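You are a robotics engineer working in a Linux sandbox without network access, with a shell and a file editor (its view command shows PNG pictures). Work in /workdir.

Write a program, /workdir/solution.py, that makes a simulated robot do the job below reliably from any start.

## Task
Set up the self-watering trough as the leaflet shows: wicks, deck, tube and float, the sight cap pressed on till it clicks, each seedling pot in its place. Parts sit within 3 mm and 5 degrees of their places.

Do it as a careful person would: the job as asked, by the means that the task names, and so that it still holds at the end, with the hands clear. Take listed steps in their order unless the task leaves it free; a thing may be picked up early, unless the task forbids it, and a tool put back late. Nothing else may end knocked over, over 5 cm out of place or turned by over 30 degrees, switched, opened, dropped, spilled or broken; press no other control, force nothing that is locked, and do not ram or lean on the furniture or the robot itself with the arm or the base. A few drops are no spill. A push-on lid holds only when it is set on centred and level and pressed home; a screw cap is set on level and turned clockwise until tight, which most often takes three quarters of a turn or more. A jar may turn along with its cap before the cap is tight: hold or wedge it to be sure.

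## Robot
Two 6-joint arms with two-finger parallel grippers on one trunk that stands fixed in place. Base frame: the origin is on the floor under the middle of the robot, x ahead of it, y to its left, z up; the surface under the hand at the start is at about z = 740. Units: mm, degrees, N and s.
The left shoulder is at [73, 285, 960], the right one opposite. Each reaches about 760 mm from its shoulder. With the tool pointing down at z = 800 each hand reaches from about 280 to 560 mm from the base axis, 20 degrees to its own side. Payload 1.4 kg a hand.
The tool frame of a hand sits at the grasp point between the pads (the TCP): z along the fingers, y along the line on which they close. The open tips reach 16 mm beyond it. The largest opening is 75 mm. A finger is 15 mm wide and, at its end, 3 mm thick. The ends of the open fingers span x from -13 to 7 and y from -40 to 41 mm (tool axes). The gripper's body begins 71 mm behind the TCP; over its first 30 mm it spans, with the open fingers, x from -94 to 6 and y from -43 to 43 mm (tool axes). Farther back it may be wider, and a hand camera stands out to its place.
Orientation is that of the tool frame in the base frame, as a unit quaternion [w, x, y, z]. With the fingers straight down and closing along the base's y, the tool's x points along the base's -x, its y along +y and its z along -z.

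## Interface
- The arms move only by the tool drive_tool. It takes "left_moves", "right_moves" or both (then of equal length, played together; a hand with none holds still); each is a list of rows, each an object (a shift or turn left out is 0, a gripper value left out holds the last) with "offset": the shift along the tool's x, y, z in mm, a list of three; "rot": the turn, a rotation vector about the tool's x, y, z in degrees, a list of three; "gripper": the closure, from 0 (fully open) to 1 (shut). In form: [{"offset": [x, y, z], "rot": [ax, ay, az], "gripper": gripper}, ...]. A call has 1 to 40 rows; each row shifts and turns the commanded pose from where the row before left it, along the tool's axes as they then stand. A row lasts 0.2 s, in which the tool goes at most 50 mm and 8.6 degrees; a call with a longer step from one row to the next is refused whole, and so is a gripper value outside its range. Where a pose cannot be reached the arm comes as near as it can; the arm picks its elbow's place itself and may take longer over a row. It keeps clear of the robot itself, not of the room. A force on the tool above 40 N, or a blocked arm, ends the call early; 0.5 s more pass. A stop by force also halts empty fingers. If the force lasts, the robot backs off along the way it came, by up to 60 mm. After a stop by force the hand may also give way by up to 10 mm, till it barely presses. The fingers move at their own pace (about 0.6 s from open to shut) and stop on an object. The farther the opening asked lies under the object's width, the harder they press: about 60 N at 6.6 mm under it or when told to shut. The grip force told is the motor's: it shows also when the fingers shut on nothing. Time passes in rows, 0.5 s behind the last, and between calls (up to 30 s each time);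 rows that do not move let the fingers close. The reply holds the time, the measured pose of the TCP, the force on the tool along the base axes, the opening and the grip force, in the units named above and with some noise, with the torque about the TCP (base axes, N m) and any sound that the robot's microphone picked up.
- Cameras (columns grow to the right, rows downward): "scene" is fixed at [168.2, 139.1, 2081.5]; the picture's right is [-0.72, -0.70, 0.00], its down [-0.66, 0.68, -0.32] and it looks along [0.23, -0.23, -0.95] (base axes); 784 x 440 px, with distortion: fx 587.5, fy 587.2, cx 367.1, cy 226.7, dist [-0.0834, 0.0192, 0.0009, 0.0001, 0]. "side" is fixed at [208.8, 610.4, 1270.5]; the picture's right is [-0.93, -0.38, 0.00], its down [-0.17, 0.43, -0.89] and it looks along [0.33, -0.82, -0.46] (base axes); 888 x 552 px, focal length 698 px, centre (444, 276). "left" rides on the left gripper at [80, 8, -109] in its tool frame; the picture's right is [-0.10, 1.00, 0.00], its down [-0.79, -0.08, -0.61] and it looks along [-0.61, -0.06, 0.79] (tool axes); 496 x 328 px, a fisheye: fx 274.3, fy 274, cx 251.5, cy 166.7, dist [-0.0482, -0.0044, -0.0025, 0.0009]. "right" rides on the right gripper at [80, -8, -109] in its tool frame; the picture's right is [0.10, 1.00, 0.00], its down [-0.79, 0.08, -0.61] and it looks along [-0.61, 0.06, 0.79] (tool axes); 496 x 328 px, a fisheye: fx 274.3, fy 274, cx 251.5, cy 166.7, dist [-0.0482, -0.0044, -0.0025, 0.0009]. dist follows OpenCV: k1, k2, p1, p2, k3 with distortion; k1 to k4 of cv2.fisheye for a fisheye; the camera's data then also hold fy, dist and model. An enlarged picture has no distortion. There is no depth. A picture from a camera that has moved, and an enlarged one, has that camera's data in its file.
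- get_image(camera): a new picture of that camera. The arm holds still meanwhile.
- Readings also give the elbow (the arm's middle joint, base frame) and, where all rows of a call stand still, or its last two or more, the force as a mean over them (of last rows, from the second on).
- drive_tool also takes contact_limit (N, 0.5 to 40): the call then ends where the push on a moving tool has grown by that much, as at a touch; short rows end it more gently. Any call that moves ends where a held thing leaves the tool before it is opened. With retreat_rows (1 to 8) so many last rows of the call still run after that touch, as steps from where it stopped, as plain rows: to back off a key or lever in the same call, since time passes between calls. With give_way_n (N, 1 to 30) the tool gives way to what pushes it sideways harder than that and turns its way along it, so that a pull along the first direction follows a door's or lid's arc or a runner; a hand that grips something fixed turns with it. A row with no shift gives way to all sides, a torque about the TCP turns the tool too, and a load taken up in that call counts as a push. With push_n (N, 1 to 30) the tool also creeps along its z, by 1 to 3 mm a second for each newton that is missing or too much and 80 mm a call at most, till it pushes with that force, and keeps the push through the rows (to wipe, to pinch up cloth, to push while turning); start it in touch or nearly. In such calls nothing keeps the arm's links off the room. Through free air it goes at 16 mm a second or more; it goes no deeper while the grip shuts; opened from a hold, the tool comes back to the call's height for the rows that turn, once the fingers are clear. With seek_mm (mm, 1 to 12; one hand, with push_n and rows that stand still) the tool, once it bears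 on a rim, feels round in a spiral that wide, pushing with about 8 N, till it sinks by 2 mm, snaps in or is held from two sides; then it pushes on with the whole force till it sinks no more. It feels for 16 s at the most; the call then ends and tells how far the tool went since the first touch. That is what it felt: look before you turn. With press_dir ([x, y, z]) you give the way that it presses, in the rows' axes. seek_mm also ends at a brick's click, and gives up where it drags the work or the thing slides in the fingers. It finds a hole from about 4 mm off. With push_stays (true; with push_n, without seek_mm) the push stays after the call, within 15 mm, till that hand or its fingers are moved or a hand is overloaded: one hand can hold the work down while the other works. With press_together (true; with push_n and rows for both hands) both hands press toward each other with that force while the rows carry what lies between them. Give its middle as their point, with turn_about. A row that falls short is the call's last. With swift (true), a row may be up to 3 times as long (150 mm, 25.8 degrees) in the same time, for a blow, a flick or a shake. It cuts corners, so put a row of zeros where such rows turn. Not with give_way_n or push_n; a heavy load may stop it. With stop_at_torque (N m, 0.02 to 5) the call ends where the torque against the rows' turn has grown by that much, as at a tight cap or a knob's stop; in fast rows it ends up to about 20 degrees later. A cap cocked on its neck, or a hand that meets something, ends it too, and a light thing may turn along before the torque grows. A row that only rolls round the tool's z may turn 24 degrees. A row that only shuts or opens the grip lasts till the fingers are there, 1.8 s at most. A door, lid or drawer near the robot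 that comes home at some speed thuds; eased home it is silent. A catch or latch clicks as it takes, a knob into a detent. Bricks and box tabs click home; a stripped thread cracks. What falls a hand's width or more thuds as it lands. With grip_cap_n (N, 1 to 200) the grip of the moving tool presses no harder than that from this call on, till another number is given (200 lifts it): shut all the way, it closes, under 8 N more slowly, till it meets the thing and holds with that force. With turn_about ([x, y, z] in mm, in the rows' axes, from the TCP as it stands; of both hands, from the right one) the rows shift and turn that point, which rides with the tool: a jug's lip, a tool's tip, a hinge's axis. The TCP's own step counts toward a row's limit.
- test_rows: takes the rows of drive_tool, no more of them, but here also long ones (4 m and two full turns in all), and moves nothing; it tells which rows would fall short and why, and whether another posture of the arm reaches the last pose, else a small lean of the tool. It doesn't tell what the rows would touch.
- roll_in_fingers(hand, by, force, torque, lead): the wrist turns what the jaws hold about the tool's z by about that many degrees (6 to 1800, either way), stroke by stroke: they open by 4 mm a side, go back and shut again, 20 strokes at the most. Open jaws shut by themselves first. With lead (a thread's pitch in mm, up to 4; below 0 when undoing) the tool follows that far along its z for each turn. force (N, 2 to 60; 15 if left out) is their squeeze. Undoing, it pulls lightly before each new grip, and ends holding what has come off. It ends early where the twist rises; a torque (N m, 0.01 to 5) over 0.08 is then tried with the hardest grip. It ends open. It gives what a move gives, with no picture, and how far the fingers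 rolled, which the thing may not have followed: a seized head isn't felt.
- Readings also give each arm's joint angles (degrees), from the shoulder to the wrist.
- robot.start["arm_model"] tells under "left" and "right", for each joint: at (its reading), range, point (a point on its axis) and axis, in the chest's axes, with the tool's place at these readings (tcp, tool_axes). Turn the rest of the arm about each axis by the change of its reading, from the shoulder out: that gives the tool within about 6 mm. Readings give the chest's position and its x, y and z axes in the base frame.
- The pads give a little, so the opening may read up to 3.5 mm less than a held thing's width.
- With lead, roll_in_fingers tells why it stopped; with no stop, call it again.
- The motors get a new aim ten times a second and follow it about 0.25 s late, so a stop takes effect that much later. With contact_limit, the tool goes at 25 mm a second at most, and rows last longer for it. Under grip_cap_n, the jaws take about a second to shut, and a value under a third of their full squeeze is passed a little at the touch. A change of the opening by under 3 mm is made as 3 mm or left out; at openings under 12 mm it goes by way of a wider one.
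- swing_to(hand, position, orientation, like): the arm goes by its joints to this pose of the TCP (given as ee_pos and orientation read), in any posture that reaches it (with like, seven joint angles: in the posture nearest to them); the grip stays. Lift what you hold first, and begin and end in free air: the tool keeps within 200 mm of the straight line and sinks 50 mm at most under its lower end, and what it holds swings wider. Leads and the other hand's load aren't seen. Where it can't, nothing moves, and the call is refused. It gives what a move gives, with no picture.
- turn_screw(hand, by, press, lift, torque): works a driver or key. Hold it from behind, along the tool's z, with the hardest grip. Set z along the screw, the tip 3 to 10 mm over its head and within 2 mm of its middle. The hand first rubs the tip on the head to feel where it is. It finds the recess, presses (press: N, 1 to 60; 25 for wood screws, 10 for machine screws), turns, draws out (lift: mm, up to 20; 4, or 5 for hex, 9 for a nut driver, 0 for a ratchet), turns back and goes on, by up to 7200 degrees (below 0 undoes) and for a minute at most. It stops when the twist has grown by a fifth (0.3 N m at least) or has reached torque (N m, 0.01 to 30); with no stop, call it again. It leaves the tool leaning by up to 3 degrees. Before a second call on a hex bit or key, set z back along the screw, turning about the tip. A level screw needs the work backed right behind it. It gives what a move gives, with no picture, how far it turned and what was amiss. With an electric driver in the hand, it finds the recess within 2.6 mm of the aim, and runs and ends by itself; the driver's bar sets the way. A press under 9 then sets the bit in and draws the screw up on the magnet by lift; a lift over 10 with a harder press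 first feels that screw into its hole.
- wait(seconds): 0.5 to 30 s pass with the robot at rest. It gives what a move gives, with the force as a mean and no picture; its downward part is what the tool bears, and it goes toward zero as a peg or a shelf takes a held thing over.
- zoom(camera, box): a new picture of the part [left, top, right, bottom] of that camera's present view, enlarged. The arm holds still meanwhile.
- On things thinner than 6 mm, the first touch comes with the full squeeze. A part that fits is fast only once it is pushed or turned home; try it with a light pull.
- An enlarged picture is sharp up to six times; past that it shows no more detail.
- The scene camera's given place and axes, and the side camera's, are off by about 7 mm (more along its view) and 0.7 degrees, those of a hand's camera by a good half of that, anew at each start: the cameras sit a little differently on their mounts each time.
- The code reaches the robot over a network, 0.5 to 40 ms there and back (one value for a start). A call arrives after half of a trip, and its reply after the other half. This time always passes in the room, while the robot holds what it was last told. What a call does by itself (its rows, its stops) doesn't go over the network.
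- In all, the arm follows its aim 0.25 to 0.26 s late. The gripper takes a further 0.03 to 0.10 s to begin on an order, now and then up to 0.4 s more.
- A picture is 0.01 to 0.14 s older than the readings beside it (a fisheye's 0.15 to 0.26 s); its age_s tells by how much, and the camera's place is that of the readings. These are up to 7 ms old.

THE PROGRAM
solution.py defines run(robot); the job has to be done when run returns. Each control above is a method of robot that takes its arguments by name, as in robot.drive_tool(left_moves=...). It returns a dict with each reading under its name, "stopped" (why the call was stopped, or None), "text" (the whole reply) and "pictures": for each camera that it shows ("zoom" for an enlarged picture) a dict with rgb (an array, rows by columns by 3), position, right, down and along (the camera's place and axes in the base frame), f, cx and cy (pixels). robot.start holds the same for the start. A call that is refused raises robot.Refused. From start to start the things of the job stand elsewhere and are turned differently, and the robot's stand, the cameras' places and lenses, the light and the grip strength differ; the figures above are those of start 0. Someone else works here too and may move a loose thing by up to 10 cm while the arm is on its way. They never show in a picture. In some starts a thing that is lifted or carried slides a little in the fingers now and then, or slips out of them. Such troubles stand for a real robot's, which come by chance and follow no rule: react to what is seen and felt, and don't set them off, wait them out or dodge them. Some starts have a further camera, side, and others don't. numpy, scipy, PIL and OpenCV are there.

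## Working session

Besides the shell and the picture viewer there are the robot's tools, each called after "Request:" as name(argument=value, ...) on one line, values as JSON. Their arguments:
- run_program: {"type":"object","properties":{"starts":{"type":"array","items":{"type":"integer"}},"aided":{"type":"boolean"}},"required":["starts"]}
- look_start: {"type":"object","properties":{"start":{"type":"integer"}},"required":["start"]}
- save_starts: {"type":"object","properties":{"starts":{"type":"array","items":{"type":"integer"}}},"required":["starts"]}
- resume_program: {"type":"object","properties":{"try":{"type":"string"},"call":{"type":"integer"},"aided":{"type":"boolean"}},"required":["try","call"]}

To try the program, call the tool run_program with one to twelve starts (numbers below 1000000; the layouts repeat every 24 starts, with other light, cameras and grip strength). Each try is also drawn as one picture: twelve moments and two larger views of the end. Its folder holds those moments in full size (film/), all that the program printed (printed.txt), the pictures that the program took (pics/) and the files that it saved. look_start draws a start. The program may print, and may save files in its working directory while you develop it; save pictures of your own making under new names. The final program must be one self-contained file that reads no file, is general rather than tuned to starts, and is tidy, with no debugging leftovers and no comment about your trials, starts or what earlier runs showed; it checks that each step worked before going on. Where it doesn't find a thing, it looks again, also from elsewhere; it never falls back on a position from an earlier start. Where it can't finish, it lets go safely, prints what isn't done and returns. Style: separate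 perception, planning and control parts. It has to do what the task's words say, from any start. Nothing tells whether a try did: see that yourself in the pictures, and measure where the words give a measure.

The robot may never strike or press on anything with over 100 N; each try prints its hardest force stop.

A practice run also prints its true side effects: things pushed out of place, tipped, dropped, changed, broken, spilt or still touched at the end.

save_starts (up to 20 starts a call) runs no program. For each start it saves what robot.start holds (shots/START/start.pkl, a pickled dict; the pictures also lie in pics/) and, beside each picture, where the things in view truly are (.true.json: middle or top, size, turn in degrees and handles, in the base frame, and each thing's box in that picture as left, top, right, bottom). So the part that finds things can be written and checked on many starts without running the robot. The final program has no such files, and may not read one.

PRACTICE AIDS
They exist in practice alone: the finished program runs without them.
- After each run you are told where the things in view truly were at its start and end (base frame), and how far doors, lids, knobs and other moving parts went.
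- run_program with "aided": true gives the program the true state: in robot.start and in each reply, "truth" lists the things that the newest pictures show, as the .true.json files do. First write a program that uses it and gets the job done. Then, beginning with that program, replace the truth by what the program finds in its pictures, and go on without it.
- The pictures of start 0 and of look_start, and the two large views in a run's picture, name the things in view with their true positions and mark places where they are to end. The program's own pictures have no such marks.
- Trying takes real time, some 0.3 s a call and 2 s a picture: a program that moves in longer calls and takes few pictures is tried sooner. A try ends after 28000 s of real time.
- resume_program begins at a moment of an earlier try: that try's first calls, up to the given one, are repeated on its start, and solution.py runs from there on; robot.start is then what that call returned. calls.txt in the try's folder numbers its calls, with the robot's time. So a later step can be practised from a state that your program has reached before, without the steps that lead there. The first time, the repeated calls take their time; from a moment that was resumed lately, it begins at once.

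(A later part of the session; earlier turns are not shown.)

```bash
cd /workdir; cat src/h_hand.py dev/log.py dev/vm.py dev/r.py dev/build.py
```

```text
# ======================================================================================
# Control: one hand
# ======================================================================================

ROW_UNITS = np.array([1, 1, 1, DEG, DEG, DEG])


class Lead:
    """Learns by how much each joint must be led: by an offset, and by its friction in the way that it turns."""

    FRICTION = np.array([0.1, 0.43, 0.15, 0.15, 0.2, 0.15])
    SCATTER = np.array([0.09, 0.14, 0.25, 0.22, 0.1, 0.1])

    def __init__(self):
        self.state = np.c_[np.zeros(6), self.FRICTION]
        self.P = np.zeros((6, 2, 2))
        self.doubt(0.4, 0.3)

    def doubt(self, offset, friction=0.0):
        self.P[:, 0, 0] += offset ** 2
        self.P[:, 1, 1] += (friction * self.FRICTION) ** 2

    def angles(self, ways):
        return self.state[:, 0] + ways * self.state[:, 1]

    def learn(self, ways, short, travel):
        """Takes in by how much the joints fell short after turning these ways (from -1 to 1)."""
        self.doubt(0.025 + 0.008 * travel + np.abs(short).max() ** 2 / 6, min(0.02 + 0.005 * travel, 0.2))
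        A = np.c_[np.ones(6), ways]
        spread = np.einsum("jab,jb->ja", self.P, A)
        gain = spread / ((spread * A).sum(1) + self.SCATTER ** 2)[:, None]
        self.state += gain * short[:, None]
        self.state[:, 1] = np.clip(self.state[:, 1], 0.3 * self.FRICTION, 3 * self.FRICTION)
        self.P -= gain[:, :, None] * spread[:, None]


class Hand:
    """Drives one arm to true poses, keeping track of the pose that its motors aim at."""

    def __init__(self, robot, side, belief):
        self.robot, self.side = robot, side
        self.arm = Arm(robot.start["arm_model"][side], np.array(robot.start["chest position"]))
        self.reply = robot.start
        self.tool = ToolNode(belief, self.arm, *self._readings())
        self.camera = Camera(robot, side, belief, self.tool)
        self.aim, self.lead = self.tool.told, Lead()
        self.held = self.held_gap = None
        self.parked = np.array([80 * np.sign(self.arm.base[1]), -5, 95, 75, 0, 0])

    def _readings(self):
        w, x, y, z = self.reply[self.side + "_orientation"]
        told = frame(Rotation.from_quat([x, y, z, w]).as_matrix(), self.reply[self.side + "_ee_pos"])
        return told, self.arm.angles(self.reply[self.side + "_joint angles"])

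    @property
    def pose(self):
        return self.tool.pose

    @property
    def joints(self):
        return self.tool.q + self.tool.error

    def outline(self):
        """The arm as a line of points."""
        pose, points, _ = self.arm.chain(self.joints)
        return np.vstack([points[:5], pose[:3, 3]])

    @property
    def gap(self):
        return self.reply[self.side + "_finger_gap"]

    @property
    def force(self):
        return np.array(self.reply[self.side + "_force"])

    def send(self, aims, gap=None, **options):
        """Leads the motors' aim through the poses, in rows that are rounded as the robot rounds them.

        Tells whether the calls ran to their end.
        """
        rows = []
        for aim in aims:
            start, d = self.aim, twist_between(self.aim, aim)
            n = int(max(np.linalg.norm(d[:3]) / 48, np.linalg.norm(d[3:]) / (8 * DEG))) + 1
            for i in range(1, n + 1):
                row = np.round(twist_between(self.aim, blend(start, aim, i / n)) / ROW_UNITS, 1)
                rows.append({"offset": row[:3].tolist(), "rot": row[3:].tolist()})
                self.aim = twisted(self.aim, row * ROW_UNITS)
        if gap is not None:
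            rows[0]["gripper"] = float(np.clip(1 - gap / FULL_GAP, 0, 1))
        for i in range(0, len(rows), 40):
            self.reply = self.robot.drive_tool(**{self.side + "_moves": rows[i:i + 40]}, **options)
            self.tool.moved(*self._readings())
            if self.reply["stopped"]:
                self.aim, self.lead = self.tool.told, Lead()
                return False
        return True

    def drive(self, path, gap=None, touching=False, **options):
        """Follows joint angles, one set a row, as the motors are to read them; tells whether the arm got near their end."""
        q = np.vstack([self.arm.solve(self.tool.told)[0], path])
        rows = np.r_[1:len(q), len(q) - 1]
        ways = np.clip((q[np.minimum(rows + 2, len(q) - 1)] - q[np.maximum(rows - 3, 0)]) / 0.2, -1, 1)
        if not self.send(self.arm.pose(q[rows] + self.lead.angles(ways)), gap, **options):
            return False
        if np.linalg.norm(twist_between(self.arm.pose(q[-1]), self.tool.told)[:3]) > 25:
            self.aim, self.lead = self.tool.told, Lead()
            return False
        if not touching:
            self.lead.learn(ways[-1], q[-1] - self.arm.solve(self.tool.told)[0], np.abs(q[-1] - q[0]).max())
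        return True

    def follow(self, joint_path, step=35, gap=None):
        """Travels along true joint angles at `step` mm a row."""
        q = np.vstack([self.joints, joint_path])
        moves = np.linalg.norm(np.diff(self.arm.pose(q)[:, :3, 3], axis=0), axis=1)
        along = np.r_[0, np.cumsum(np.maximum(moves / step, np.abs(np.diff(q, axis=0)).max(1) / 6.5) + 1e-6)]
        at = np.linspace(0, along[-1], int(along[-1]) + 2)[1:]
        return self.drive(np.array([np.interp(at, along, column) for column in q.T]).T - self.tool.error, gap)

    def go(self, *poses, step=12, **options):
        """Moves in straight lines through true poses nearby at `step` mm a row."""
        path = [self.tool.told]
        for start, goal in ((path[-1], self.tool.told_for(pose)) for pose in poses):
            d = twist_between(start, goal)
            n = int(max(np.linalg.norm(d[:3]) / step, np.linalg.norm(d[3:]) / (4 * DEG))) + 1
            path += [blend(start, goal, i / n) for i in range(1, n + 1)]
        return self.drive(self.arm.solve(np.array(path[1:]))[0], **options)

    def settle(self, pose, within=1.0, tries=3, point=(0, 0, 0)):
        """Goes to the pose and corrects until a point of the tool is centred; its height counts less."""
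        for _ in range(tries):
            miss = (apply(pose, point) - apply(self.pose, point)) * (1, 1, 0.4)
            if np.linalg.norm(miss) < within and np.linalg.norm(twist_between(self.pose, pose)[3:]) < max(within, 0.8) * DEG:
                break
            if not self.go(pose):
                return False
        return True

    def open(self, gap):
        self.send([self.aim], gap)

    def close(self, force):
        self.send([self.aim], 0, grip_cap_n=force)
import pickle as _pk, time as _time, traceback as _tb, io as _io, zlib as _zl, base64 as _b64
np.set_printoptions(precision=2,suppress=True,linewidth=200)
_F=open('out.txt','w'); _S=dict(n=0,calls=0,truth=[],job=None,t0=_time.time())
def P(*a): print(*a,file=_F,flush=True)
def _dg(d): return d/np.r_[1,1,1,DEG,DEG,DEG]
_fit=fit_shape
def fit_shape(view,shape,T,cov,screens=()):
    f=_fit(view,shape,T,cov,screens); _S['last']=(view,shape,T,cov,screens,f); return f
_measure=Eyes.measure
def _m(self,hand,view,thing):
    _S['last']=None; before=thing.pose; T0,c0=self.belief.expect(hand.camera,thing); r=_measure(self,hand,view,thing)
    if _S['last']:
        _,shape,T,cov,screens,f=_S['last']; _S['n']+=1; n=_S['n']
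        d=(hand.camera.pose[:3,:3]@(f.pose[:3,3]-T0[:3,3])) if f else None
        P(f"  m{n} c{view.call} {thing.kind.name}/{thing.state} {r}",f"n{f.count} found {f.found:.2f} score {f.score:.2f} sur {f.surprise(T0,c0):.0f} d {d} lean {angle_between(f.pose[:3,2],T0[:3,2]):.1f} at {thing.pose[:3,3].round()}" if f else '')
        _pk.dump(dict(call=view.call,f=view.f,centre=view.centre,kind=thing.kind.name,T=T,cov=cov,fit=f and f.pose,gap=hand.gap,cam=hand.camera.pose,tool=hand.pose,
            screens=[(next((t.kind.name for t in self.bench.things if t.kind.screen is s),'hand'),p,g) for s,p,g in screens]),_M); _M.flush()
    else: P(f"  m- c{view.call} {thing.kind.name}/{thing.state} None")
    return r
_M=open('meas.pkl','wb')
Eyes.measure=_m
_zoom=Camera.zoom
def _z(self,*a):
    v=_zoom(self,*a); v.call=_S['calls']; open('zooms.txt','a').write(f'{v.call}\n'); return v
Camera.zoom=_z
def _trace(cls,name,fmt=lambda *a,**k:'',after=None):
    if not hasattr(cls,name): return
    f=getattr(cls,name)
    def g(self,*a,**k):
        if fmt: P(f"{name} [c{_S['calls']} {_time.time()-_S['t0']:.0f}s]",fmt(self,*a,**k))
        r=f(self,*a,**k)
        if after: P(f"   {name} c{_S['calls']} ->",r,after(self,*a,**k))
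        return r
    setattr(cls,name,g)
def _tl(T): return f"az {heading(-T[:3,0]):.0f} tilt {-np.arctan2(T[2,0],-T[2,2])/DEG:.0f} at {T[:3,3].round()}"
def _rel(seat,thing):
    T=inv(seat.pose)@thing.pose; return f"rel {seat.pose[:3,:3]@T[:3,3]} off {seat.offset(thing):.2f} lean {seat.lean(thing):.1f}"
_trace(Handler,'approach',lambda s,t,h:f"{t.kind.name} {h.hand.side} {_tl(h.take)} -> {_tl(h.leave)} {'seat' if h.target.seat else 'stop'}")
_trace(Handler,'take',lambda s,t,h:f"{t.kind.name} {h.hand.side} {_tl(h.take)} w {h.grasp.width} play {h.source.play}",lambda s,t,h:f"gap {h.hand.gap} slip {_dg(twist_between(inv(h.grasp.pose),t.local))}")
_trace(Handler,'insert',lambda s,h,si:f"{_tl(h.pose)} drop {si.drop:.0f} gap {h.gap}")
_trace(Handler,'set_down',lambda s,h,si:f"{_tl(h.pose)} gap {h.gap}")
_trace(Handler,'look_in',None,lambda s,h,se:_rel(se,h.held))
_trace(Handler,'lower',None,lambda s,h,se,z,w=0:f"to {z} w{w} {_rel(se,h.held)} F {h.force}")
_trace(Handler,'inspect',None,lambda s,h,t:f"{t.kind.name} {_rel(t.place,t)}")
_trace(Handler,'release',lambda s,h,si:f"F {h.force}")
_trace(Eyes,'survey',after=lambda s:[t.kind.name for t in s.bench.things if t.state=='lost'])
_settle=Hand.settle
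def _st(self,pose,*a,**k):
    c=_S['calls']; r=_settle(self,pose,*a,**k); d=twist_between(self.pose,pose)
    P(f"    settle {_S['calls']-c} left {self.pose[:3,:3]@d[:3]} {np.linalg.norm(d[3:])/DEG:.1f} F {self.force}")
    return r
Hand.settle=_st
_D=open('drive.pkl','wb')
_drive=Hand.drive
def _dr(self,path,*a,**k):
    q0=self.arm.solve(self.tool.told)[0]; r=_drive(self,path,*a,**k)
    _pk.dump(dict(call=_S['calls'],side=self.side,q0=q0,goal=path[-1],n=len(path),told=self.tool.told,aim=self.aim,lead=self.lead.state.copy(),force=self.force,torque=self.reply[self.side+'_torque'],k=k),_D); _D.flush()
    if not r and not self.reply['stopped']: P('   SHORT',_S['calls'],self.reply['text'][-300:])
    return r
Hand.drive=_dr
class _Rob:
    def __init__(s,r): s.r=r; s.start=r.start; s.Refused=r.Refused
    def __getattr__(s,n):
        def call(**k):
            _S['calls']+=1; r=getattr(s.r,n)(**k)
            if r.get('stopped'): P('   STOP',_S['calls'],r['stopped'])
            odd=[l for l in r['text'].split('\n') if not l.startswith(('time:','left_','right_','chest ','left joints','right joints')) and l.strip()]
            if odd and n!='zoom': P('   TEXT',_S['calls'],odd)
            if r.get('truth'): _S['truth']=r['truth']
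            return r
        return call
_KINDS={k.name:k for k in (TROUGH,LEAFLET,BLOCK,WICK,DECK,TUBE,FLOAT,CAP,*POTS.values())}
_CLS={c.__name__:c for c in list(globals().values()) if isinstance(c,type)}
class _Pk(_pk.Pickler):
    def persistent_id(s,o):
        if isinstance(o,Kind): return ('kind',o.name)
        if isinstance(o,_Rob): return ('rob',)
        if isinstance(o,type) and _CLS.get(o.__name__) is o and o.__module__==Job.__module__: return ('cls',o.__name__)
        if isinstance(o,Survey): return ('none',)
        if isinstance(o,np.ndarray) and o.size>1e6 and o.dtype==np.float32: return ('field',np.minimum(o,250).astype(np.uint8).tobytes(),o.shape)
        if isinstance(o,np.ndarray) and o.ndim==3 and o.dtype==np.uint8: return ('pic',o.shape)
class _Un(_pk.Unpickler):
    def persistent_load(s,p):
        if p[0]=='field': return np.frombuffer(p[1],np.uint8).reshape(p[2]).astype(np.float32)
        if p[0]=='pic': return np.zeros(p[1],np.uint8)
        return {'kind':lambda:_KINDS[p[1]],'rob':lambda:_S['rob'],'cls':lambda:_CLS[p[1]],'none':lambda:None}[p[0]]()
def checkpoint(tag):
    b=_io.BytesIO(); _Pk(b).dump((_S['job'],_S['calls'])); open(f"ck{_S['calls']}",'wb').write(_zl.compress(b.getvalue())); P('CHECKPOINT',_S['calls'],tag)
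def _ck(cls,name):
    f=getattr(cls,name)
    def g(self,*a,**k):
        checkpoint(name); return f(self,*a,**k)
    setattr(cls,name,g)
_ck(Job,'fetch'); _ck(Job,'deliver'); _ck(Handler,'press')
_init=Job.__init__
def _ji(self,robot): _init(self,robot); _S['job']=self
Job.__init__=_ji
_run=run
_print=print
def print(*a,**k):
    if 'file' not in k: _print('!!',*a,file=_F,flush=True)
    _print(*a,**k)
STATE=None
def resumed(job): job.work()
def run(robot):
    _S['rob']=_Rob(robot)
    try:
        if STATE:
            _S['job'],_S['calls']=_Un(_io.BytesIO(_zl.decompress(_b64.b64decode(STATE)))).load(); resumed(_S['job'])
        else: _run(_S['rob'])
    except Exception: P(_tb.format_exc()); _print(_tb.format_exc()[-400:])
    P('END',_S['calls'],round(_time.time()-_S['t0']),'s, cpu',round(_time.process_time()))
from lib import *
def stream(p):
    f=open(p,'rb'); L=[]
    while True:
        try: L.append(pickle.load(f))
        except EOFError: return L
KINDS={k.name:k for k in (TROUGH,LEAFLET,BLOCK,WICK,DECK,TUBE,FLOAT,CAP,*POTS.values())}
def rundir(r): return sorted(glob.glob(f'/workdir/runs/{r}*'))[0]
def getview(run,call):
    d=rundir(run); calls=[int(l.split()[0]) for l in open(d+'/calls.txt') if 'zoom' in l]; files=sorted(glob.glob(d+'/pics/*_zoom.png'),key=lambda f:int(os.path.basename(f).split('_')[0]))
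    if os.path.exists(d+'/zooms.txt'): calls=[int(x) for x in open(d+'/zooms.txt')]
    p=files[calls.index(call)-len(calls)][:-4]; j=json.load(open(p+'.json')); j['rgb']=cv2.imread(p+'.png')[:,:,::-1].copy(); return View(j)
def scr(m): return [(hand_shape(round(m['gap']*2)/2) if n=='hand' else KINDS[n].screen,p,g) for n,p,g in m['screens']]
def meas(run): return stream(rundir(run)+'/meas.pkl')
if __name__=='__main__':
    run=sys.argv[1]; M=meas(run); ims=[]
    for c in sys.argv[2:]:
        raw=c.endswith('r'); c=int(c.rstrip('r')); v=getview(run,c); im=draw(v,[],gain=1.4)
        for m in M:
            if m['call']==c and not raw:
                for T,col in((m['T'],(255,120,0)),(m['fit'],(0,255,0))):
                    if T is not None:
                        for p in Samples(v,KINDS[m['kind']].shape,T,scr(m)).pixels: cv2.circle(im,tuple(np.round(p*16).astype(int)),18,col,-1,cv2.LINE_AA,4)
        cv2.putText(im,str(c),(5,18),0,0.6,(0,255,255),2); ims.append(im)
    grid(ims,min(3,len(ims)))
def resumed(job):
    for h in job.hands:
        if not hasattr(h,'lead'): h.lead=Lead()
    new=leaflet_steps(job.bench)
    for (ts,old),(_,ns) in zip(job.steps,new):
        for o,n in zip(old,ns): o.__dict__.update(n.__dict__)
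    job.work()
import glob,sys,base64,os
src=''.join(open(f).read() for f in sorted(glob.glob('/workdir/src/*.py')))
for f in sys.argv[1:]:
    src+='\n\n'+(f"STATE={base64.b64encode(open(f,'rb').read())!r}" if os.path.basename(f).startswith('ck') else open(f).read())
open('/workdir/solution.py','w').write(src.rstrip()+'\n'); compile(src,'s','exec')
```

```bash
cd /workdir; cat src/f_plan.py
```

```text
# ======================================================================================
# Planning: free space, the hops of a part to its seat, and the arm's ways
# ======================================================================================

FAR = 25.0          # clearances count up to this
HOP_COST = 3.0
FULL_GAP = 75.0
TRAVEL = TABLE + 110      # a travelling hand and its load stay above this height, clear of any part wherever it stands
DETOURS = ((0, 0), (35, 0), (70, 0), (0, -50), (70, -50), (35, 60), (110, 0), (110, 60), (170, 140))      # higher, farther back
TRUNK = (60, 0, 0, 112, 440, 0, 876)      # the prism round the robot's own body that the hands must stay out of


class Room:
    """The obstacles: the table, the known things and the clutter of unknown ones."""

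    def __init__(self, things, clutter):
        self.prisms = [TRUNK] + [p for t in things if t.kind is not LEAFLET for p in t.kind.prisms(t.pose)]
        self.wedges = [hull(apply(t.pose, t.kind.corners())) for t in things if t.kind is LEAFLET]
        self.clutter = clutter

    def distance(self, points, table=True):
        flat = points.reshape(-1, 3)
        d = np.minimum(flat[:, 2] - TABLE if table else np.inf, self.clutter.distance(flat))
        for planes in self.wedges:
            d = np.minimum(d, (flat @ planes[:, :3].T + planes[:, 3]).max(1))
        low = np.flatnonzero(flat[:, 2] < max(p[-1] for p in self.prisms) + 2 * FAR)
        x, y, z = flat[low].T.copy()
        for px, py, yaw, a, b, r, top in self.prisms:
            c, s = direction(yaw)[:2]
            k = np.flatnonzero((np.abs(x - px) < a * abs(c) + b * abs(s) + r + 2 * FAR)
                               & (np.abs(y - py) < a * abs(s) + b * abs(c) + r + 2 * FAR) & (z < top + 2 * FAR))
            dx, dy = x[k] - px, y[k] - py
            u, v, up = np.abs(dx * c + dy * s) - a, np.abs(dy * c - dx * s) - b, z[k] - top
            side = np.hypot(np.maximum(u, 0), np.maximum(v, 0)) + np.minimum(np.maximum(u, v), 0) - r
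            apart = np.hypot(np.maximum(side, 0), np.maximum(up, 0)) + np.minimum(np.maximum(side, up), 0)
            d[low[k]] = np.minimum(d[low[k]], apart)
        return d.reshape(points.shape[:-1])

    def clearance(self, poses, balls, table=True):
        """How far the balls, carried by each of the poses, keep from everything."""
        points = balls[:, :3] @ poses[..., :3, :3].swapaxes(-1, -2) + poses[..., None, :3, 3]
        return np.minimum((self.distance(points, table) - balls[:, 3]).min(-1), FAR)

    def arm_clearance(self, arm, q, balls):
        """The same for a hand at these joint angles; the wrist's motor and the upper arm near the camera count too."""
        poses, points, axes = arm.chain(q)
        motor = self.distance(points[..., 4, :] - 66 * axes[..., 4, :]) - 52
        camera, upper = poses[..., :3, :] @ (85, 0, -116, 1) - points[..., 1, :], unit(points[..., 2, :] - points[..., 1, :])
        beside = camera - upper * np.clip((camera * upper).sum(-1, keepdims=True), -60, arm.UPPER[2])
        return np.min([self.clearance(poses, balls), motor, np.linalg.norm(beside, axis=-1) - 78], axis=0)


class Site:
    """Where a part is taken or left: its pose, how high it must rise from there, and the fingers' play round it."""

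    def __init__(self, pose, rise=30.0, play=6.0, penalty=0.0, seat=None, drop=0.0):
        self.pose, self.rise, self.play, self.penalty, self.seat, self.drop = pose, rise, play, penalty, seat, drop

    def spins(self, kind):
        """The part's poses that look alike here."""
        if not kind.round:
            return self.pose[None]
        if self.pose[2, 2] > 0.7:
            return self.pose @ frame(about(2, np.arange(0, 360, 10) - heading(self.pose[:3, 0])))
        return self.pose @ frame(about(2, heading(self.pose[2, :2]) + np.arange(0, 360, 12)))


class Seat:
    """A part's place in the thing that guides it there.

    `gates` are the heights over that place at which the part's foot meets an opening;
    `drops` are the heights at which it may be let go, each with a penalty.
    """

    def __init__(self, guide, x, z, gates, rise, play, drops):
        self.guide, self.local, self.gates = guide, frame(None, (x, 0, z)), gates
        self.rise, self.play, self.drops = rise, play, drops

    @property
    def pose(self):
        return self.guide.pose @ self.local

    def sites(self):
        return [Site(shifted(self.pose, drop * UP), self.rise - drop, self.play, penalty, self, drop) for drop, penalty in self.drops]

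    def outline(self, thing):
        """Points round the held part and what shows the place that it is to enter."""
        if self.guide.kind is TROUGH:
            return apply(self.guide.pose, TROUGH.corners())
        mouth = [apply(self.pose, ring_points(thing.kind.radius + 12, self.gates[0] + dz, n=8)) for dz in (-20, 0)]
        return np.vstack([apply(thing.pose, thing.kind.corners()), *mouth])

    def offset(self, thing):
        """How far the part's foot, or either end of a long part, is off to the side."""
        feet = np.array([(0, 0, 0)] if thing.kind.round else [(-125, 0, 0), (125, 0, 0)])
        return np.hypot(*(apply(inv(self.pose) @ thing.pose, feet) - feet).T[:2]).max()

    def lean(self, thing):
        return angle_between(self.pose[:3, 2], thing.pose[:3, 2])

    def height(self, thing):
        return (inv(self.pose) @ thing.pose)[2, 3]

    def holds(self, thing):
        """Whether the part sits in this place."""
        middle = apply(inv(self.pose) @ thing.pose, thing.kind.shape.centre) - thing.kind.shape.centre
        return np.linalg.norm(middle) < 3.0 and self.lean(thing) < (5.0 if thing.kind.round else 1.5)


class Hop:
    """One pick and place: the hand, its grasp, the two sites and the tool's poses there."""

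    def __init__(self, hand, grasp, source, target, take, leave):
        self.hand, self.grasp, self.source, self.target, self.take, self.leave = hand, grasp, source, target, take, leave


def opening(grasp, site):
    return min(grasp.width + 2 * site.play, FULL_GAP)


def hold_costs(room, arm, poses, gap, rise):
    """How awkward each of the tool poses is, from 0 to infinity (blocked or out of reach)."""
    cost = np.full(poses.shape[:-2], np.inf)
    q, slack = arm.solve(poses)
    slack = np.minimum(slack, arm.solve(shifted(poses, np.multiply.outer(rise, UP)))[1])
    roll = np.arcsin(np.clip(poses[..., 2, 1], -1, 1)) / DEG
    ok = (slack > 2.5) & (poses[..., 2, 2] < -0.3) & (np.abs(roll) < 30)
    if ok.any():
        clear = room.arm_clearance(arm, q[ok], hand_balls(gap))
        awkward = (np.maximum(9 - clear, 0) / 3.5) ** 2 + (np.maximum(9 - slack[ok], 0) / 4) ** 2 + (roll[ok] / 15) ** 2
        awkward += 8 * np.maximum(1.5 - clear, 0) + (q[ok][:, 4] / 45) ** 2 + (q[ok][:, 5] / 130) ** 2
        cost[ok] = np.where(clear > -3, awkward, np.inf)
    return cost


def site_costs(room, options, kind, sites):
    """For each site and each option (hand, grasp): the least cost of holding the part there, and the tool's pose for it."""
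    costs, poses = np.full((len(sites), len(options)), np.inf), np.zeros((len(sites), len(options), 4, 4))
    spins = [site.spins(kind) for site in sites]
    for key in {(len(s), site.play) for s, site in zip(spins, sites)}:
        group = [i for i, site in enumerate(sites) if (len(spins[i]), site.play) == key]
        parts, rise = np.array([spins[i] for i in group]), np.array([[sites[i].rise] for i in group])
        for k, (hand, grasp) in enumerate(options):
            tools = parts @ grasp.pose
            cost = hold_costs(room, hand.arm, tools, opening(grasp, sites[group[0]]), rise)
            best = np.arange(len(group)), cost.argmin(1)
            costs[group, k], poses[group, k] = cost[best] + grasp.penalty / 2, tools[best]
    return costs + np.array([site.penalty for site in sites]).reshape(-1, 1), poses


def resting_sites(room, kind, lying, nearest):
    """Free places on the table, not nearer to the robot than x = `nearest`, where a part can wait."""
    spots = np.array([(x, y, TABLE) for x in np.arange(nearest, 620, 25) for y in range(-600, 601, 25)], float)
    spots = spots[room.clutter.on_table(spots[:, None] + ring_points(35, 0, n=8)).all(1)]
    turns = [np.eye(3)] if kind.round else about(2, np.arange(0, 360, 15))
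    if lying:
        turns = about(2, np.arange(0, 360, 30)) @ about(1, 90)
    sites = []
    for R in turns:
        poses = frame(R, spots + lying * (UP * kind.radius - R[:, 2] * kind.height / 2))
        footprint = apply(frame(R), kind.corners()) + poses[:, None, :3, 3]
        clear = room.clearance(poses, kind.balls(), table=False) * room.clutter.on_table(footprint).all(1)
        chosen = []
        for i in np.argsort(-clear, kind="stable"):
            if clear[i] > (20 if kind.round else 10) and all(np.abs(spots[i] - spots[j]).max() > (70 if lying else 45) for j in chosen):
                chosen.append(i)
        sites += [Site(poses[i], penalty=((FAR - clear[i]) / 12) ** 2) for i in chosen]
    return sites


def sources_of(thing):
    """The thing's site; one that lies, and whose ends are alike, counts both ways round."""
    poses = [thing.pose] + [thing.kind.turned_round(thing.pose)] * int(thing.kind.reversible and thing.lying)
    return [Site(pose, play=play, penalty=(7 - play) / 3) for pose in poses for play in (7.0, 4.0)]


def best_route(room, options, kind, sources, targets, stops=()):
    """The cheapest hops from a source to a target, by way of up to three of the stops: (cost, hops)."""
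    sites = [*sources, *stops, *targets]
    costs, poses = site_costs(room, options, kind, sites)
    total = np.r_[np.zeros(len(sources)), np.full(len(sites) - len(sources), np.inf)]
    routes, best = [[] for _ in sites], (np.inf, [])
    for _ in range(4 if stops else 1):
        taking = total[:, None] + costs
        taking[len(sites) - len(targets):] = np.inf
        origin = taking.argmin(0)
        leaving = taking.min(0) + costs + HOP_COST
        total, option = leaving.min(1), leaving.argmin(1)
        routes = [routes[origin[k]] + [Hop(*options[k], sites[origin[k]], sites[i], poses[origin[k], k], poses[i, k])]
                  for i, k in enumerate(option)]
        end = len(sites) - len(targets) + total[-len(targets):].argmin()
        if total[end] < best[0]:
            best = total[end], routes[end]
    return best


def climb(arm, q, level, pull):
    """Joint angles on a straight way up to a height, drawn back by `pull` or as far as the arm's reach needs."""
    pose = arm.pose(q)
    inward = unit((arm.base - pose[:3, 3]) * (1, 1, 0))
    for back in range(pull, pull + 160, 10):
        shift = max(level - pose[2, 3], 0) * UP + back * inward
        path, slack = arm.solve(shifted(pose, np.outer(np.linspace(0, 1, 2 + int(np.linalg.norm(shift) / 20)), shift)))
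        if slack.min() > min(slack[0], 3) - 0.5:
            return path
    return q[None]


def find_way(room, arm, start, goal, balls):
    """Joint angles from start to goal: the lowest way that keeps clear, or else the one that keeps clearest."""
    ways, ends = [], arm.pose([start, goal])
    hang = max(pose[2, 3] - (apply(pose, balls[:, :3])[:, 2] - balls[:, 3]).min() for pose in ends)
    direct = [(0, 0)] * int(np.linalg.norm((ends[0] - ends[1])[:2, 3]) < 70)
    for level, pull in direct + [(TRAVEL + hang + up, pull) for up, pull in DETOURS]:
        up, down = climb(arm, start, level, pull), climb(arm, goal, level, pull)[::-1]
        across = np.linspace(up[-1], down[0], 2 + int(np.abs(up[-1] - down[0]).max() / 3))
        path = np.vstack([up, across, down])
        clear, tips = room.arm_clearance(arm, path, balls), arm.pose(path)[:, :3, 3]
        along = np.r_[0, np.cumsum(np.linalg.norm(np.diff(tips, axis=0), axis=1))]
        wanted = np.minimum(FAR - 1, np.minimum(clear[0] + 0.2 * along, clear[-1] + 0.2 * (along[-1] - along)) - 2)
        ways.append((min((clear - wanted).min(), 0), path))
    return max(ways, key=lambda way: way[0])[1]


def hover_pose(room, arm, pose, rise, balls):
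    """A pose above a grasp from which the hand's camera sees the part: a tilted hand also stands back."""
    back = -pose[:3, 2] * (1, 1, 0) * (pose[2, 0] < 0)
    poses = shifted(pose, np.array([up * UP + share * rise * back for up in (rise, rise + 25, 30) for share in (0.9, 0.5, 0)]))
    q, slack = arm.solve(poses)
    worth = np.minimum(room.arm_clearance(arm, q, balls), 12) - 100 * (slack < 1) - 0.5 * np.arange(len(poses))
    return poses[worth.argmax()]


def viewpoint(room, arm, point, distance):
    """A tool pose from which the hand's camera sees the point from about this distance, as steeply as it can."""
    azimuth = heading(point - arm.base)
    R = np.array([tool_rotation(azimuth, tilt) for tilt in range(0, 60, 5) for _ in range(3)])
    sight = R @ unit((-0.45, 0, 1)) * distance * np.resize((1, 1.2, 1.45), (len(R), 1))
    poses = frame(R, point - sight - R @ (80, 0, -109))
    q, slack = arm.solve(poses)
    good = np.flatnonzero((slack > 3) & (room.arm_clearance(arm, q, hand_balls(FULL_GAP)) >= FAR))
    return poses[good[0]] if len(good) else None


class Planner:
    """Decides what to move next so that a part gets to its seat."""

    GOOD = 2 * HOP_COST + 2

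    def __init__(self, bench, hands):
        self.bench, self.hands = bench, hands

    def room(self, *without):
        return Room(self.bench.standing(without), self.bench.clutter)

    def options(self, kind):
        return list(itertools.product(self.hands, kind.grasps))

    def stops(self, room, thing):
        nearest = self.bench.clutter.front + 45
        lying = resting_sites(room, thing.kind, True, nearest) if thing.lying else []
        return lying + (resting_sites(room, thing.kind, False, nearest) if thing.kind is not FLOAT or thing.lying else [])

    def route(self, thing, targets, *without, direct=False):
        room, options = self.room(thing, *without), self.options(thing.kind)
        cost, hops = best_route(room, options, thing.kind, sources_of(thing), targets)
        if cost > self.GOOD and not direct:
            cost, hops = best_route(room, options, thing.kind, sources_of(thing), targets, self.stops(room, thing))
        return cost, hops

    def next_hop(self, things, targets):
        """Which of the things (or what is in its way) to move, and how: (thing, hop), or None."""
        thing = min(things, key=lambda t: self.route(t, targets, direct=True)[0]) if len(things) > 1 else things[0]
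        cost, hops = self.route(thing, targets)
        if cost > self.GOOD + HOP_COST:
            movable = [t for t in self.bench.standing([thing]) if t.state == "loose" and t.kind.grasps and t.kind is not FLOAT]
            free_cost, free_hops = self.route(thing, targets, *movable)
            blockers = [t for t in movable if self._margin([t], free_hops) < 6]
            if blockers and free_cost + 1.5 * HOP_COST * len(blockers) < cost:
                cost_away, blocker, away = min((self._clearing(t, thing, free_hops) for t in blockers), key=lambda r: r[0])
                if free_cost + cost_away < cost:
                    return blocker, away[0]
        return (thing, hops[0]) if hops else None

    def placing(self, thing, hand, sites):
        """The best of the sites for a part as it sits in the hand, and the tool's pose there; None if there is none."""
        grasp = Grasp(np.eye(3), 0, hand.gap, 0)
        grasp.pose = inv(thing.local)
        costs, poses = site_costs(self.room(), [(hand, grasp)], thing.kind, sites)
        return (sites[costs.argmin()], poses[costs.argmin(), 0]) if np.isfinite(costs).any() else None

    def _margin(self, things, hops):
        """How far the hands keep from the things at the ends of the hops."""
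        room = Room(things, self.bench.clutter)
        return min([room.clearance(pose, hand_balls(opening(hop.grasp, site)), table=False)
                    for hop in hops for pose, site in ((hop.take, hop.source), (hop.leave, hop.target))], default=FAR)

    def _clearing(self, blocker, thing, hops):
        """The cheapest way to set a blocker aside: (cost, blocker, hops)."""
        room = self.room(blocker)
        busy = np.vstack([apply(pose, [(0, 0, 0), (85, 0, -116), (-50, 0, -76)]) for hop in hops for pose in (hop.take, hop.leave)]
                         + [apply(self.bench.trough.pose, [(x, 0, 0) for x in (-100, 0, 100)])])
        sites = resting_sites(room, blocker.kind, blocker.lying, self.bench.clutter.front + 45)
        for site in sites:
            apart = np.linalg.norm((busy - site.pose[:3, 3])[:, :2], axis=1).min()
            site.penalty += (max(170 - apart, 0) / 40) ** 2 + (np.linalg.norm(site.pose[:3, 3] - blocker.middle) / 300) ** 2
        cost, away = best_route(room, self.options(blocker.kind), blocker.kind, sources_of(blocker), sites) if sites else (np.inf, [])
        return cost, blocker, away
```

```bash
cd /workdir; cat src/e_survey.py; cat dev/lib.py
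```

```text
# ======================================================================================
# Perception: finding things on the table
# ======================================================================================

PIXEL = 1.2                                   # mm on the table for a pixel of the plan view
CORNER, EXTENT = np.array([100.0, 820.0]), np.array([860.0, 1640.0])     # its nearest left corner, and its size


def plan_view(views):
    """Joins pictures from one place into the view of a camera there that looks straight down."""
    eye = views[0].told[:3, 3]
    f, size = (eye[2] - TABLE) / PIXEL, tuple((EXTENT / PIXEL).astype(int))
    centre = (eye[:2] - CORNER) * (1, -1) / PIXEL
    axes = np.diag([1.0, -1.0, -1.0])
    total, weight = np.zeros((*size[::-1], 3), np.float32), np.full((*size[::-1], 1), 1e-9, np.float32)
    for view in views:
        lens = np.array([[view.f, 0, view.centre[0]], [0, view.f, view.centre[1]], [0, 0, 1]])
        H = lens @ view.told[:3, :3].T @ axes @ np.array([[1, 0, -centre[0]], [0, 1, -centre[1]], [0, 0, f]])
        inside = cv2.distanceTransform(np.pad(np.ones(view.size[::-1] - 2, np.uint8), 1), cv2.DIST_L1, 3)
        image, inside = (cv2.warpPerspective(a.astype(np.float32), H, size, flags=cv2.INTER_LINEAR | cv2.WARP_INVERSE_MAP)
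                         for a in (view.rgb, inside))
        shared = (inside > 2) & (weight[..., 0] > 4)
        if shared.sum() > 500:
            image *= (total[shared] / weight[shared]).mean(0) / image[shared].mean(0)
        total += image * inside[..., None] ** 2
        weight += inside[..., None] ** 2
    rgb = np.clip(total / weight, 0, 255).astype(np.uint8)
    return View(dict(rgb=rgb, f=f, cx=centre[0] + 0.5, cy=centre[1] + 0.5, position=eye, right=axes[0], down=axes[1], along=axes[2]))


def disc(radius):
    return cv2.getStructuringElement(cv2.MORPH_ELLIPSE, (2 * int(radius / PIXEL) + 1,) * 2)


def main_patch(mask):
    """The largest connected patch of a plan view's mask in front of the robot."""
    count, labels = cv2.connectedComponents(mask.astype(np.uint8), connectivity=4)
    middle = labels[len(labels) // 6:-len(labels) // 6, int(230 / PIXEL):int(600 / PIXEL)]
    return labels == 1 + np.bincount(middle.ravel(), minlength=count + 2)[1:].argmax()


def lookup(image, pixels):
    x, y = np.moveaxis(np.rint(pixels).astype(int), -1, 0)
    return image[np.clip(y, 0, image.shape[0] - 1), np.clip(x, 0, image.shape[1] - 1)]


def resting_poses(kind, lying):
    """The ways that a part can rest on the table over the origin."""
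    if not kind.round:
        turns = {LEAFLET: (224, 320), BLOCK: (0, 180)}.get(kind, (0, 360))
        return frame(about(2, np.arange(*turns, 4)), TABLE * UP)
    if not lying:
        return frame(None, TABLE * UP)[None]
    turns = about(2, np.arange(0, 180 if kind.reversible else 360, 6)) @ about(1, 90)
    return frame(turns, (TABLE + kind.radius) * UP - turns[..., 2] * kind.height / 2)


def sweep(view, eye, shape, poses, spots, plausible, blur):
    """Scores a shape's edges for every pose moved to every spot; gives the best (score, pose) of each neighbourhood.

    `plausible` gives, for a pose, the spots that are worth scoring and a head start for each. `eye` is the camera's pose.
    """
    found, back = [], inv(eye)
    for pose in poses:
        worth, bonus = plausible(pose, spots)
        cells = (worth[:, :2] // 160) @ (100, 1)
        for cell in np.unique(cells):
            here = worth[cells == cell]
            middle = here.mean(0)
            T = back @ shifted(pose, middle)
            samples = Samples(view, shape, T, ())
            if len(samples) < 8:
                continue
            some = np.linspace(0, len(samples) - 1, min(len(samples), 70)).astype(int)
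            pixels = view.project(apply(T, samples.points[some]) + ((here - middle) @ eye[:3, :3])[:, None])
            scores = saturate(view.response(pixels, samples.normals[some], samples.cues[some], blur)).mean(1)
            scores += bonus[cells == cell]
            for _ in range(4):
                best = scores.argmax()
                found.append((scores[best], shifted(pose, here[best])))
                scores[np.linalg.norm(here - here[best], axis=1) < 15] = -1
    return sorted(found, key=lambda item: -item[0])


def opened(mask, radius):
    return cv2.morphologyEx(mask.astype(np.uint8), cv2.MORPH_OPEN, disc(radius)) > 0


class Survey:
    """Finds parts in a plan view, one after the other; what is left over is clutter."""

    def __init__(self, view, eye):
        self.view, self.eye = view, eye
        gx, gy = view.slopes(1.2)
        self.plain = opened((np.sqrt((gx ** 2 + gy ** 2).mean(2)) < 0.085) & (view.rgb.max(2) > 0), 5)
        self.bare = main_patch(self.plain)
        self.unexplained = ~self.bare & (view.rgb.max(2) > 0)
        self.shaded = np.zeros(self.bare.shape, bool)
        self.known = []

    def pixels(self, points):
        return self.view.project(apply(inv(self.eye), points))

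    def silhouette(self, kind, pose, margin):
        mask = np.zeros(self.bare.shape, np.uint8)
        cv2.fillConvexPoly(mask, cv2.convexHull(np.rint(self.pixels(apply(pose, kind.corners()))).astype(np.int32)), 1)
        return cv2.dilate(mask, disc(margin)) > 0

    def explain(self, kind, pose):
        self.known.append((kind.shape, inv(self.eye) @ pose, 0.5))
        self.unexplained &= ~self.silhouette(kind, pose, 4)
        self.shaded |= self.silhouette(kind, pose, 22)

    def overlook(self, points, radius):
        """Leaves out what lies behind a thick line through the points, such as an arm."""
        mask = np.zeros(self.bare.shape, np.uint8)
        width = 2 * radius * self.view.f / apply(inv(self.eye), points)[:, 2].min()
        cv2.polylines(mask, [np.rint(self.pixels(points)).astype(np.int32)], False, 1, int(width))
        self.unexplained &= mask == 0

    def _plausible(self, kind, mask, pose, spots):
        """A part lies where the mask is, with mostly free table round it."""
        def share(points):
            return lookup(mask, self.pixels(points + spots[:, None])).mean(1)
        if kind.round:
            inside = apply(pose, np.outer((0.1, 0.3, 0.6, 0.9), UP * kind.steps[0][1]))
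            outside, least, most = ring_points(kind.radius + 35, 0, n=12) + inside.mean(0), 0.2 if kind is CAP else 0.4, 0.55
        else:
            x, y, a, b, _ = kind.slabs[0]
            rim = np.array([(i, j, 0) for i in (-1, -0.5, 0, 0.5, 1) for j in (-1, 1)] + [(-1, 0, 0), (1, 0, 0)])
            inside, outside = (apply(pose, rim * (a, b, 0) + np.sign(rim) * margin + (x, y, 0)) for margin in (-3, 25))
            least, most = 0.65, 0.75
            spots = spots[share(inside[4:6]) > 0]
        spots = spots[share(inside) > least]
        spots = spots[share(outside) < most]
        return spots, (0.1 if kind.round else 0.4) * (share(inside) - share(outside))

    def fit(self, kind, pose, covariance):
        return fit_shape(self.view, kind.far_shape, inv(self.eye) @ pose, covariance, self.known)

    def candidates(self, kind, poses, near, within):
        """Fits of the part's shape within some distance of a point."""
        mask = opened(self.unexplained, 2) if kind.round else self.unexplained
        step, tries = (1.5, 6) if kind is CAP else (2.0, 2) if kind.round else (5.0, 3)
        spots = np.stack(np.meshgrid(np.arange(170, 860, step), np.arange(-760, 760, step), 0.0), -1).reshape(-1, 3)
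        spots = spots[np.linalg.norm(spots[:, :2] - near[:2], axis=1) < within]
        small = opened(mask & ~opened(mask, kind.radius + 25), 2) if kind.round else mask
        spots = spots[lookup(cv2.dilate(small.astype(np.uint8), disc(9)), self.pixels(spots + TABLE * UP)) > 0]
        rough = sweep(self.view, self.eye, kind.far_shape, poses, spots,
                      lambda *a: self._plausible(kind, mask, *a), 1.5 if kind.round else 3)
        tried, fits = np.zeros((0, 2, 3)), []
        for _, pose in rough:
            marks = apply(pose, [UP * kind.height / 2, kind.corners()[0]])
            apart = np.linalg.norm(tried - marks, axis=2)
            if (apart[:, 0] < 25).sum() < tries and (apart[:, 1] > 10).all():
                tried = np.vstack([tried, marks[None]])
                fits.append(self.fit(kind, pose, level_variances(pose, (step, step, 8), (0.6, 0.6, 4))))
                if len(fits) == tries * (8 if kind.round else 3):
                    break
        fits = sorted((f for f in fits if f and f.seen > 0.4), key=lambda f: -f.score)
        for pose in [kind.turned_round(self.eye @ f.pose) for f in fits[:2] if kind.two_ended]:
            fits.append(self.fit(kind, pose, level_variances(pose, (6, 6, 4) if kind.round else 2, (0.6, 0.6, 3))))
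        return [f for f in fits if f]


class Clutter:
    """The things that the survey left unexplained, as heaps that are the higher the wider they are."""

    CELL = 6.0

    def __init__(self, survey):
        self.origin = np.array([CORNER[0], CORNER[1] - EXTENT[1], TABLE])
        spots = self.origin + self.CELL * np.moveaxis(np.indices((*(EXTENT / self.CELL).astype(int), 1)), 0, -1)[:, :, 0]
        pixels = survey.pixels(spots)
        free = main_patch(survey.plain | survey.shaded)
        self.table = lookup(free, pixels)
        front = np.median(ndimage.binary_erosion(self.table, iterations=2).argmax(0)) + 2
        heaps = lookup(opened(~free & survey.unexplained, 6), pixels)
        heaps[:int(front)] = self.table[:int(front)] = False
        self.front = self.origin[0] + self.CELL * front
        heaps[-1] = True
        height = np.where(heaps, np.minimum(80 + 1.5 * self.CELL * ndimage.distance_transform_edt(heaps), 300), -1)
        self.field = self.CELL * ndimage.distance_transform_edt(self.CELL * np.arange(60) > height[..., None]).astype(np.float32)

    def _cells(self, points):
        return np.clip(np.rint((points - self.origin) / self.CELL).astype(int), 0, np.array(self.field.shape) - 1)

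    def distance(self, points):
        return self.field[tuple(self._cells(points).T)]

    def on_table(self, points):
        return self.table[tuple(np.moveaxis(self._cells(points), -1, 0)[:2])]


class Thing(Node):
    """One part. Its state is "lost", "loose", "held" or "seated"."""

    def __init__(self, belief, kind):
        super().__init__(belief, None, np.eye(4), variances(1, 1))
        self.kind, self.state, self.place = kind, "lost", None
        self.refuted = []          # places where it seemed to be from afar, but wasn't
        self.sighted = self.rechecked = False

    @property
    def middle(self):
        return apply(self.pose, self.kind.shape.centre)

    @property
    def lying(self):
        return self.pose[2, 2] < 0.7

    def rest(self, pose, shift, turn):
        """Sets the part down on the table, to within `shift` mm and `turn` degrees."""
        lean = 2.0 if self.kind is FLOAT or pose[2, 2] < 0.7 else 0.25
        self.put(None, pose, level_variances(pose, (shift, shift, 0.4 + lean / 2), (lean, lean, turn)))
        self.state = "loose"

    def grip(self, tool, grasp):
        """Hands the part over to a tool whose pads have centred and squared it."""
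        T = inv(tool.pose) @ self.pose
        pads = frame(None, Grasp.PAD)
        width, centre = grasp.pose[:3, 1], apply(grasp.pose, Grasp.PAD)
        across = T[:3, :3] @ width
        if self.kind.round and abs(width[2]) < 0.5:
            square = turn_onto(T[:3, 2], T[:3, 2] * (1, 0, 1))
        else:
            square = turn_onto(across, (0, np.sign(across[1]), 0))
        T = pads @ frame(square) @ inv(pads) @ T
        self.state = "held"
        self.put(tool, shifted(T, -apply(T, centre) * (0, 1, 0)), variances(0.25, 0.4))
        self.doubt(self.shake() / 4)

    def seat(self, seat):
        self.put(seat.guide, seat.local, variances((0.8, 0.8, 0.6), 1.0 if self.kind.round else 0.3))
        self.state, self.place = "seated", seat

    def shake(self):
        """How the part may have moved unnoticed, as the covariance of its twist."""
        if self.state == "held":
            A = adjoint(inv(self.local) @ frame(None, Grasp.PAD))
            return A @ variances((2, 0.3, 2), (1, 4, 1)) @ A.T
        if self.state == "seated":
            return variances((0.7, 0.7, 1.5), 1.2 if self.kind.round else 0.5)
        lean = 1.0 if self.kind is FLOAT or self.lying else 0.1
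        return level_variances(self.pose, (2.5, 2.5, 0.1), (lean, lean, 4 if self.kind.round else 1))

    def refute(self):
        if not self.sighted:
            self.refuted.append(self.middle)
        self.state, self.sighted = "lost", False

    def in_full_view(self, camera, view):
        X = apply(inv(camera.pose) @ self.pose, self.kind.corners())
        return bool(view.holds(view.project(X)).all() and (X[:, 2] > 20).all())


class Bench:
    """All that is known of the things on the table."""

    SURE = {TROUGH: 0.3, LEAFLET: 0.35, BLOCK: 0.4, DECK: 0.45, CAP: 0.2, TUBE: 0.36, WICK: 0.42, FLOAT: 0.36}

    def __init__(self):
        self.belief = Belief()
        kinds = [TROUGH, LEAFLET, DECK, BLOCK, FLOAT, *POTS.values(), TUBE, WICK, WICK, WICK, CAP]
        self.things = [Thing(self.belief, kind) for kind in kinds]
        self.trough, self.leaflet, self.deck, self.block, self.float, *pots, self.tube = self.things[:9]
        self.pots, self.wicks, self.cap = dict(zip(POTS, pots)), self.things[9:12], self.things[12]
        self.clutter = None

    @property
    def landmark(self):
        """What best shows where the trough is."""
        return self.deck if self.deck.state == "seated" else self.trough

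    def standing(self, without=()):
        return [t for t in self.things if t.state in ("loose", "seated") and t not in without]

    def survey(self, viewer, view, arms):
        """Brings all things up to date from a plan view; `arms` are the joints' places of the arms in it."""
        survey = Survey(view, viewer.pose)
        for points in arms:
            survey.overlook(points, 70)
        for thing in self.standing():
            if thing.state == "loose" and not self._confirm(survey, viewer, thing):
                thing.state = "lost"
        for thing in self.things:
            if thing.state == "lost":
                self._search(survey, viewer, thing)
            if thing.state in ("loose", "seated") and (thing.state == "loose" or self.trough.state == "loose"):
                survey.explain(thing.kind, thing.pose)
        return survey

    def _confirm(self, survey, viewer, thing):
        """Whether the thing still is where it was."""
        thing.doubt(level_variances(thing.pose, (1, 1, 0), (0, 0, 0.5)))
        T, covariance = self.belief.expect(viewer, thing)
        screens = [(t.kind.shape, inv(viewer.pose) @ t.pose, 1.0) for t in self.standing([thing])]
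        fit = fit_shape(survey.view, thing.kind.far_shape, T, covariance + variances(1, 0.5), screens)
        return bool(fit) and (fit.score > 0.85 * self.SURE.get(thing.kind, 0.27) or fit.seen < 0.25)

    def _search(self, survey, viewer, thing):
        kind, least = thing.kind, self.SURE.get(thing.kind, 0.27)
        if kind is not TROUGH and self.trough.state == "lost":
            return
        near, within = (np.array([500.0, 0, 0]), 900) if kind is TROUGH else (self.trough.middle, 620)
        if kind is LEAFLET:
            near, within = near + (290, 0, 0), 300
        attempts = [lambda: self._in_block(survey)] if kind is FLOAT and self.block.state == "loose" else []
        for lying in ((True, False) if kind is CAP else (False, True) if kind.round else (False,)):
            attempts.append(lambda lying=lying: survey.candidates(kind, resting_poses(kind, lying), near, within))
        for attempt in attempts:
            poses = [(fit.score - 0.1 * (np.linalg.norm((survey.eye @ fit.pose)[:2, 3] - near[:2]) / 620) ** 2, fit)
                     for fit in attempt() if fit and fit.score > least
                     and all(np.linalg.norm(apply(survey.eye @ fit.pose, kind.shape.centre) - p) > 25 for p in thing.refuted)]
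            if poses:
                return self._adopt(survey, viewer, thing, max(poses, key=lambda p: p[0])[1])

    def _in_block(self, survey):
        """Fits of the float in the block's holes."""
        poses = [self.block.pose @ frame(None, (x, 0, 5)) for x in (-43, 43)]
        return [fit_shape(survey.view, FLOAT.shape, inv(survey.eye) @ pose, variances((2, 2, 1), (2, 2, 0.1)),
                          [(BLOCK.shape, inv(survey.eye) @ self.block.pose, -3)]) for pose in poses]

    def _adopt(self, survey, viewer, thing, fit):
        pose, kind = survey.eye @ fit.pose, thing.kind
        if kind.round and pose[2, 2] < 0.7:
            pose = frame(turn_onto(pose[:3, 2], pose[:3, 2] * (1, 1, 0)) @ pose[:3, :3], (*pose[:2, 3], TABLE + kind.radius))
        else:
            in_block = kind is FLOAT and self.block.state == "loose" and np.linalg.norm(pose[:2, 3] - self.block.middle[:2]) < 55
            pose = flat_pose(*pose[:2, 3], TABLE + 5 * in_block, heading(pose[:3, 0]))
        thing.rest(pose, 30, 10)
        self.belief.update(viewer, thing, fit.blurred(variances((0.7, 0.7, 3), (3, 3, 0.7))))
        survey.eye = viewer.pose
import glob,os,sys,pickle,json
_src=''.join(open(f).read() for f in sorted(glob.glob('/workdir/src/*.py')))
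open('/tmp/whole.py','w').write(_src)
exec(compile(_src,'/tmp/whole.py','exec'))
np.set_printoptions(precision=2,suppress=True,linewidth=200)
def draw(view,items,scale=1,screens=(),gain=1.0):
    im=np.clip(view.rgb[:,:,::-1]*float(gain),0,255).astype(np.uint8)
    im=cv2.resize(im,None,fx=scale,fy=scale,interpolation=cv2.INTER_CUBIC)
    for shape,T,col in items:
        s=Samples(view,shape,T,screens)
        for p in s.pixels: cv2.circle(im,tuple(np.round(((p+0.5)*scale-0.5)*16).astype(int)),12,col,-1,cv2.LINE_AA,4)
    return im
def grid(ims,n,out='/workdir/v/a.png'):
    h=max(i.shape[0] for i in ims); w=max(i.shape[1] for i in ims)
    ims=[cv2.copyMakeBorder(i,0,h-i.shape[0],0,w-i.shape[1],0) for i in ims]
    while len(ims)%n: ims.append(np.zeros((h,w,3),np.uint8))
    cv2.imwrite(out,np.vstack([np.hstack(ims[i:i+n]) for i in range(0,len(ims),n)]))
def q2R(q): return Rotation.from_quat([q[1],q[2],q[3],q[0]]).as_matrix()
def adj(T):
    R,t=T[:3,:3],T[:3,3]; K=np.array([[0,-t[2],t[1]],[t[2],0,-t[0]],[-t[1],t[0],0]])
    return np.block([[R,K@R],[np.zeros((3,3)),R]])
```

```bash
cd /workdir/dev; OMP_NUM_THREADS=1 python3 vm.py 017 284 285 289r 289 292 298
```

```text
(no output)
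```

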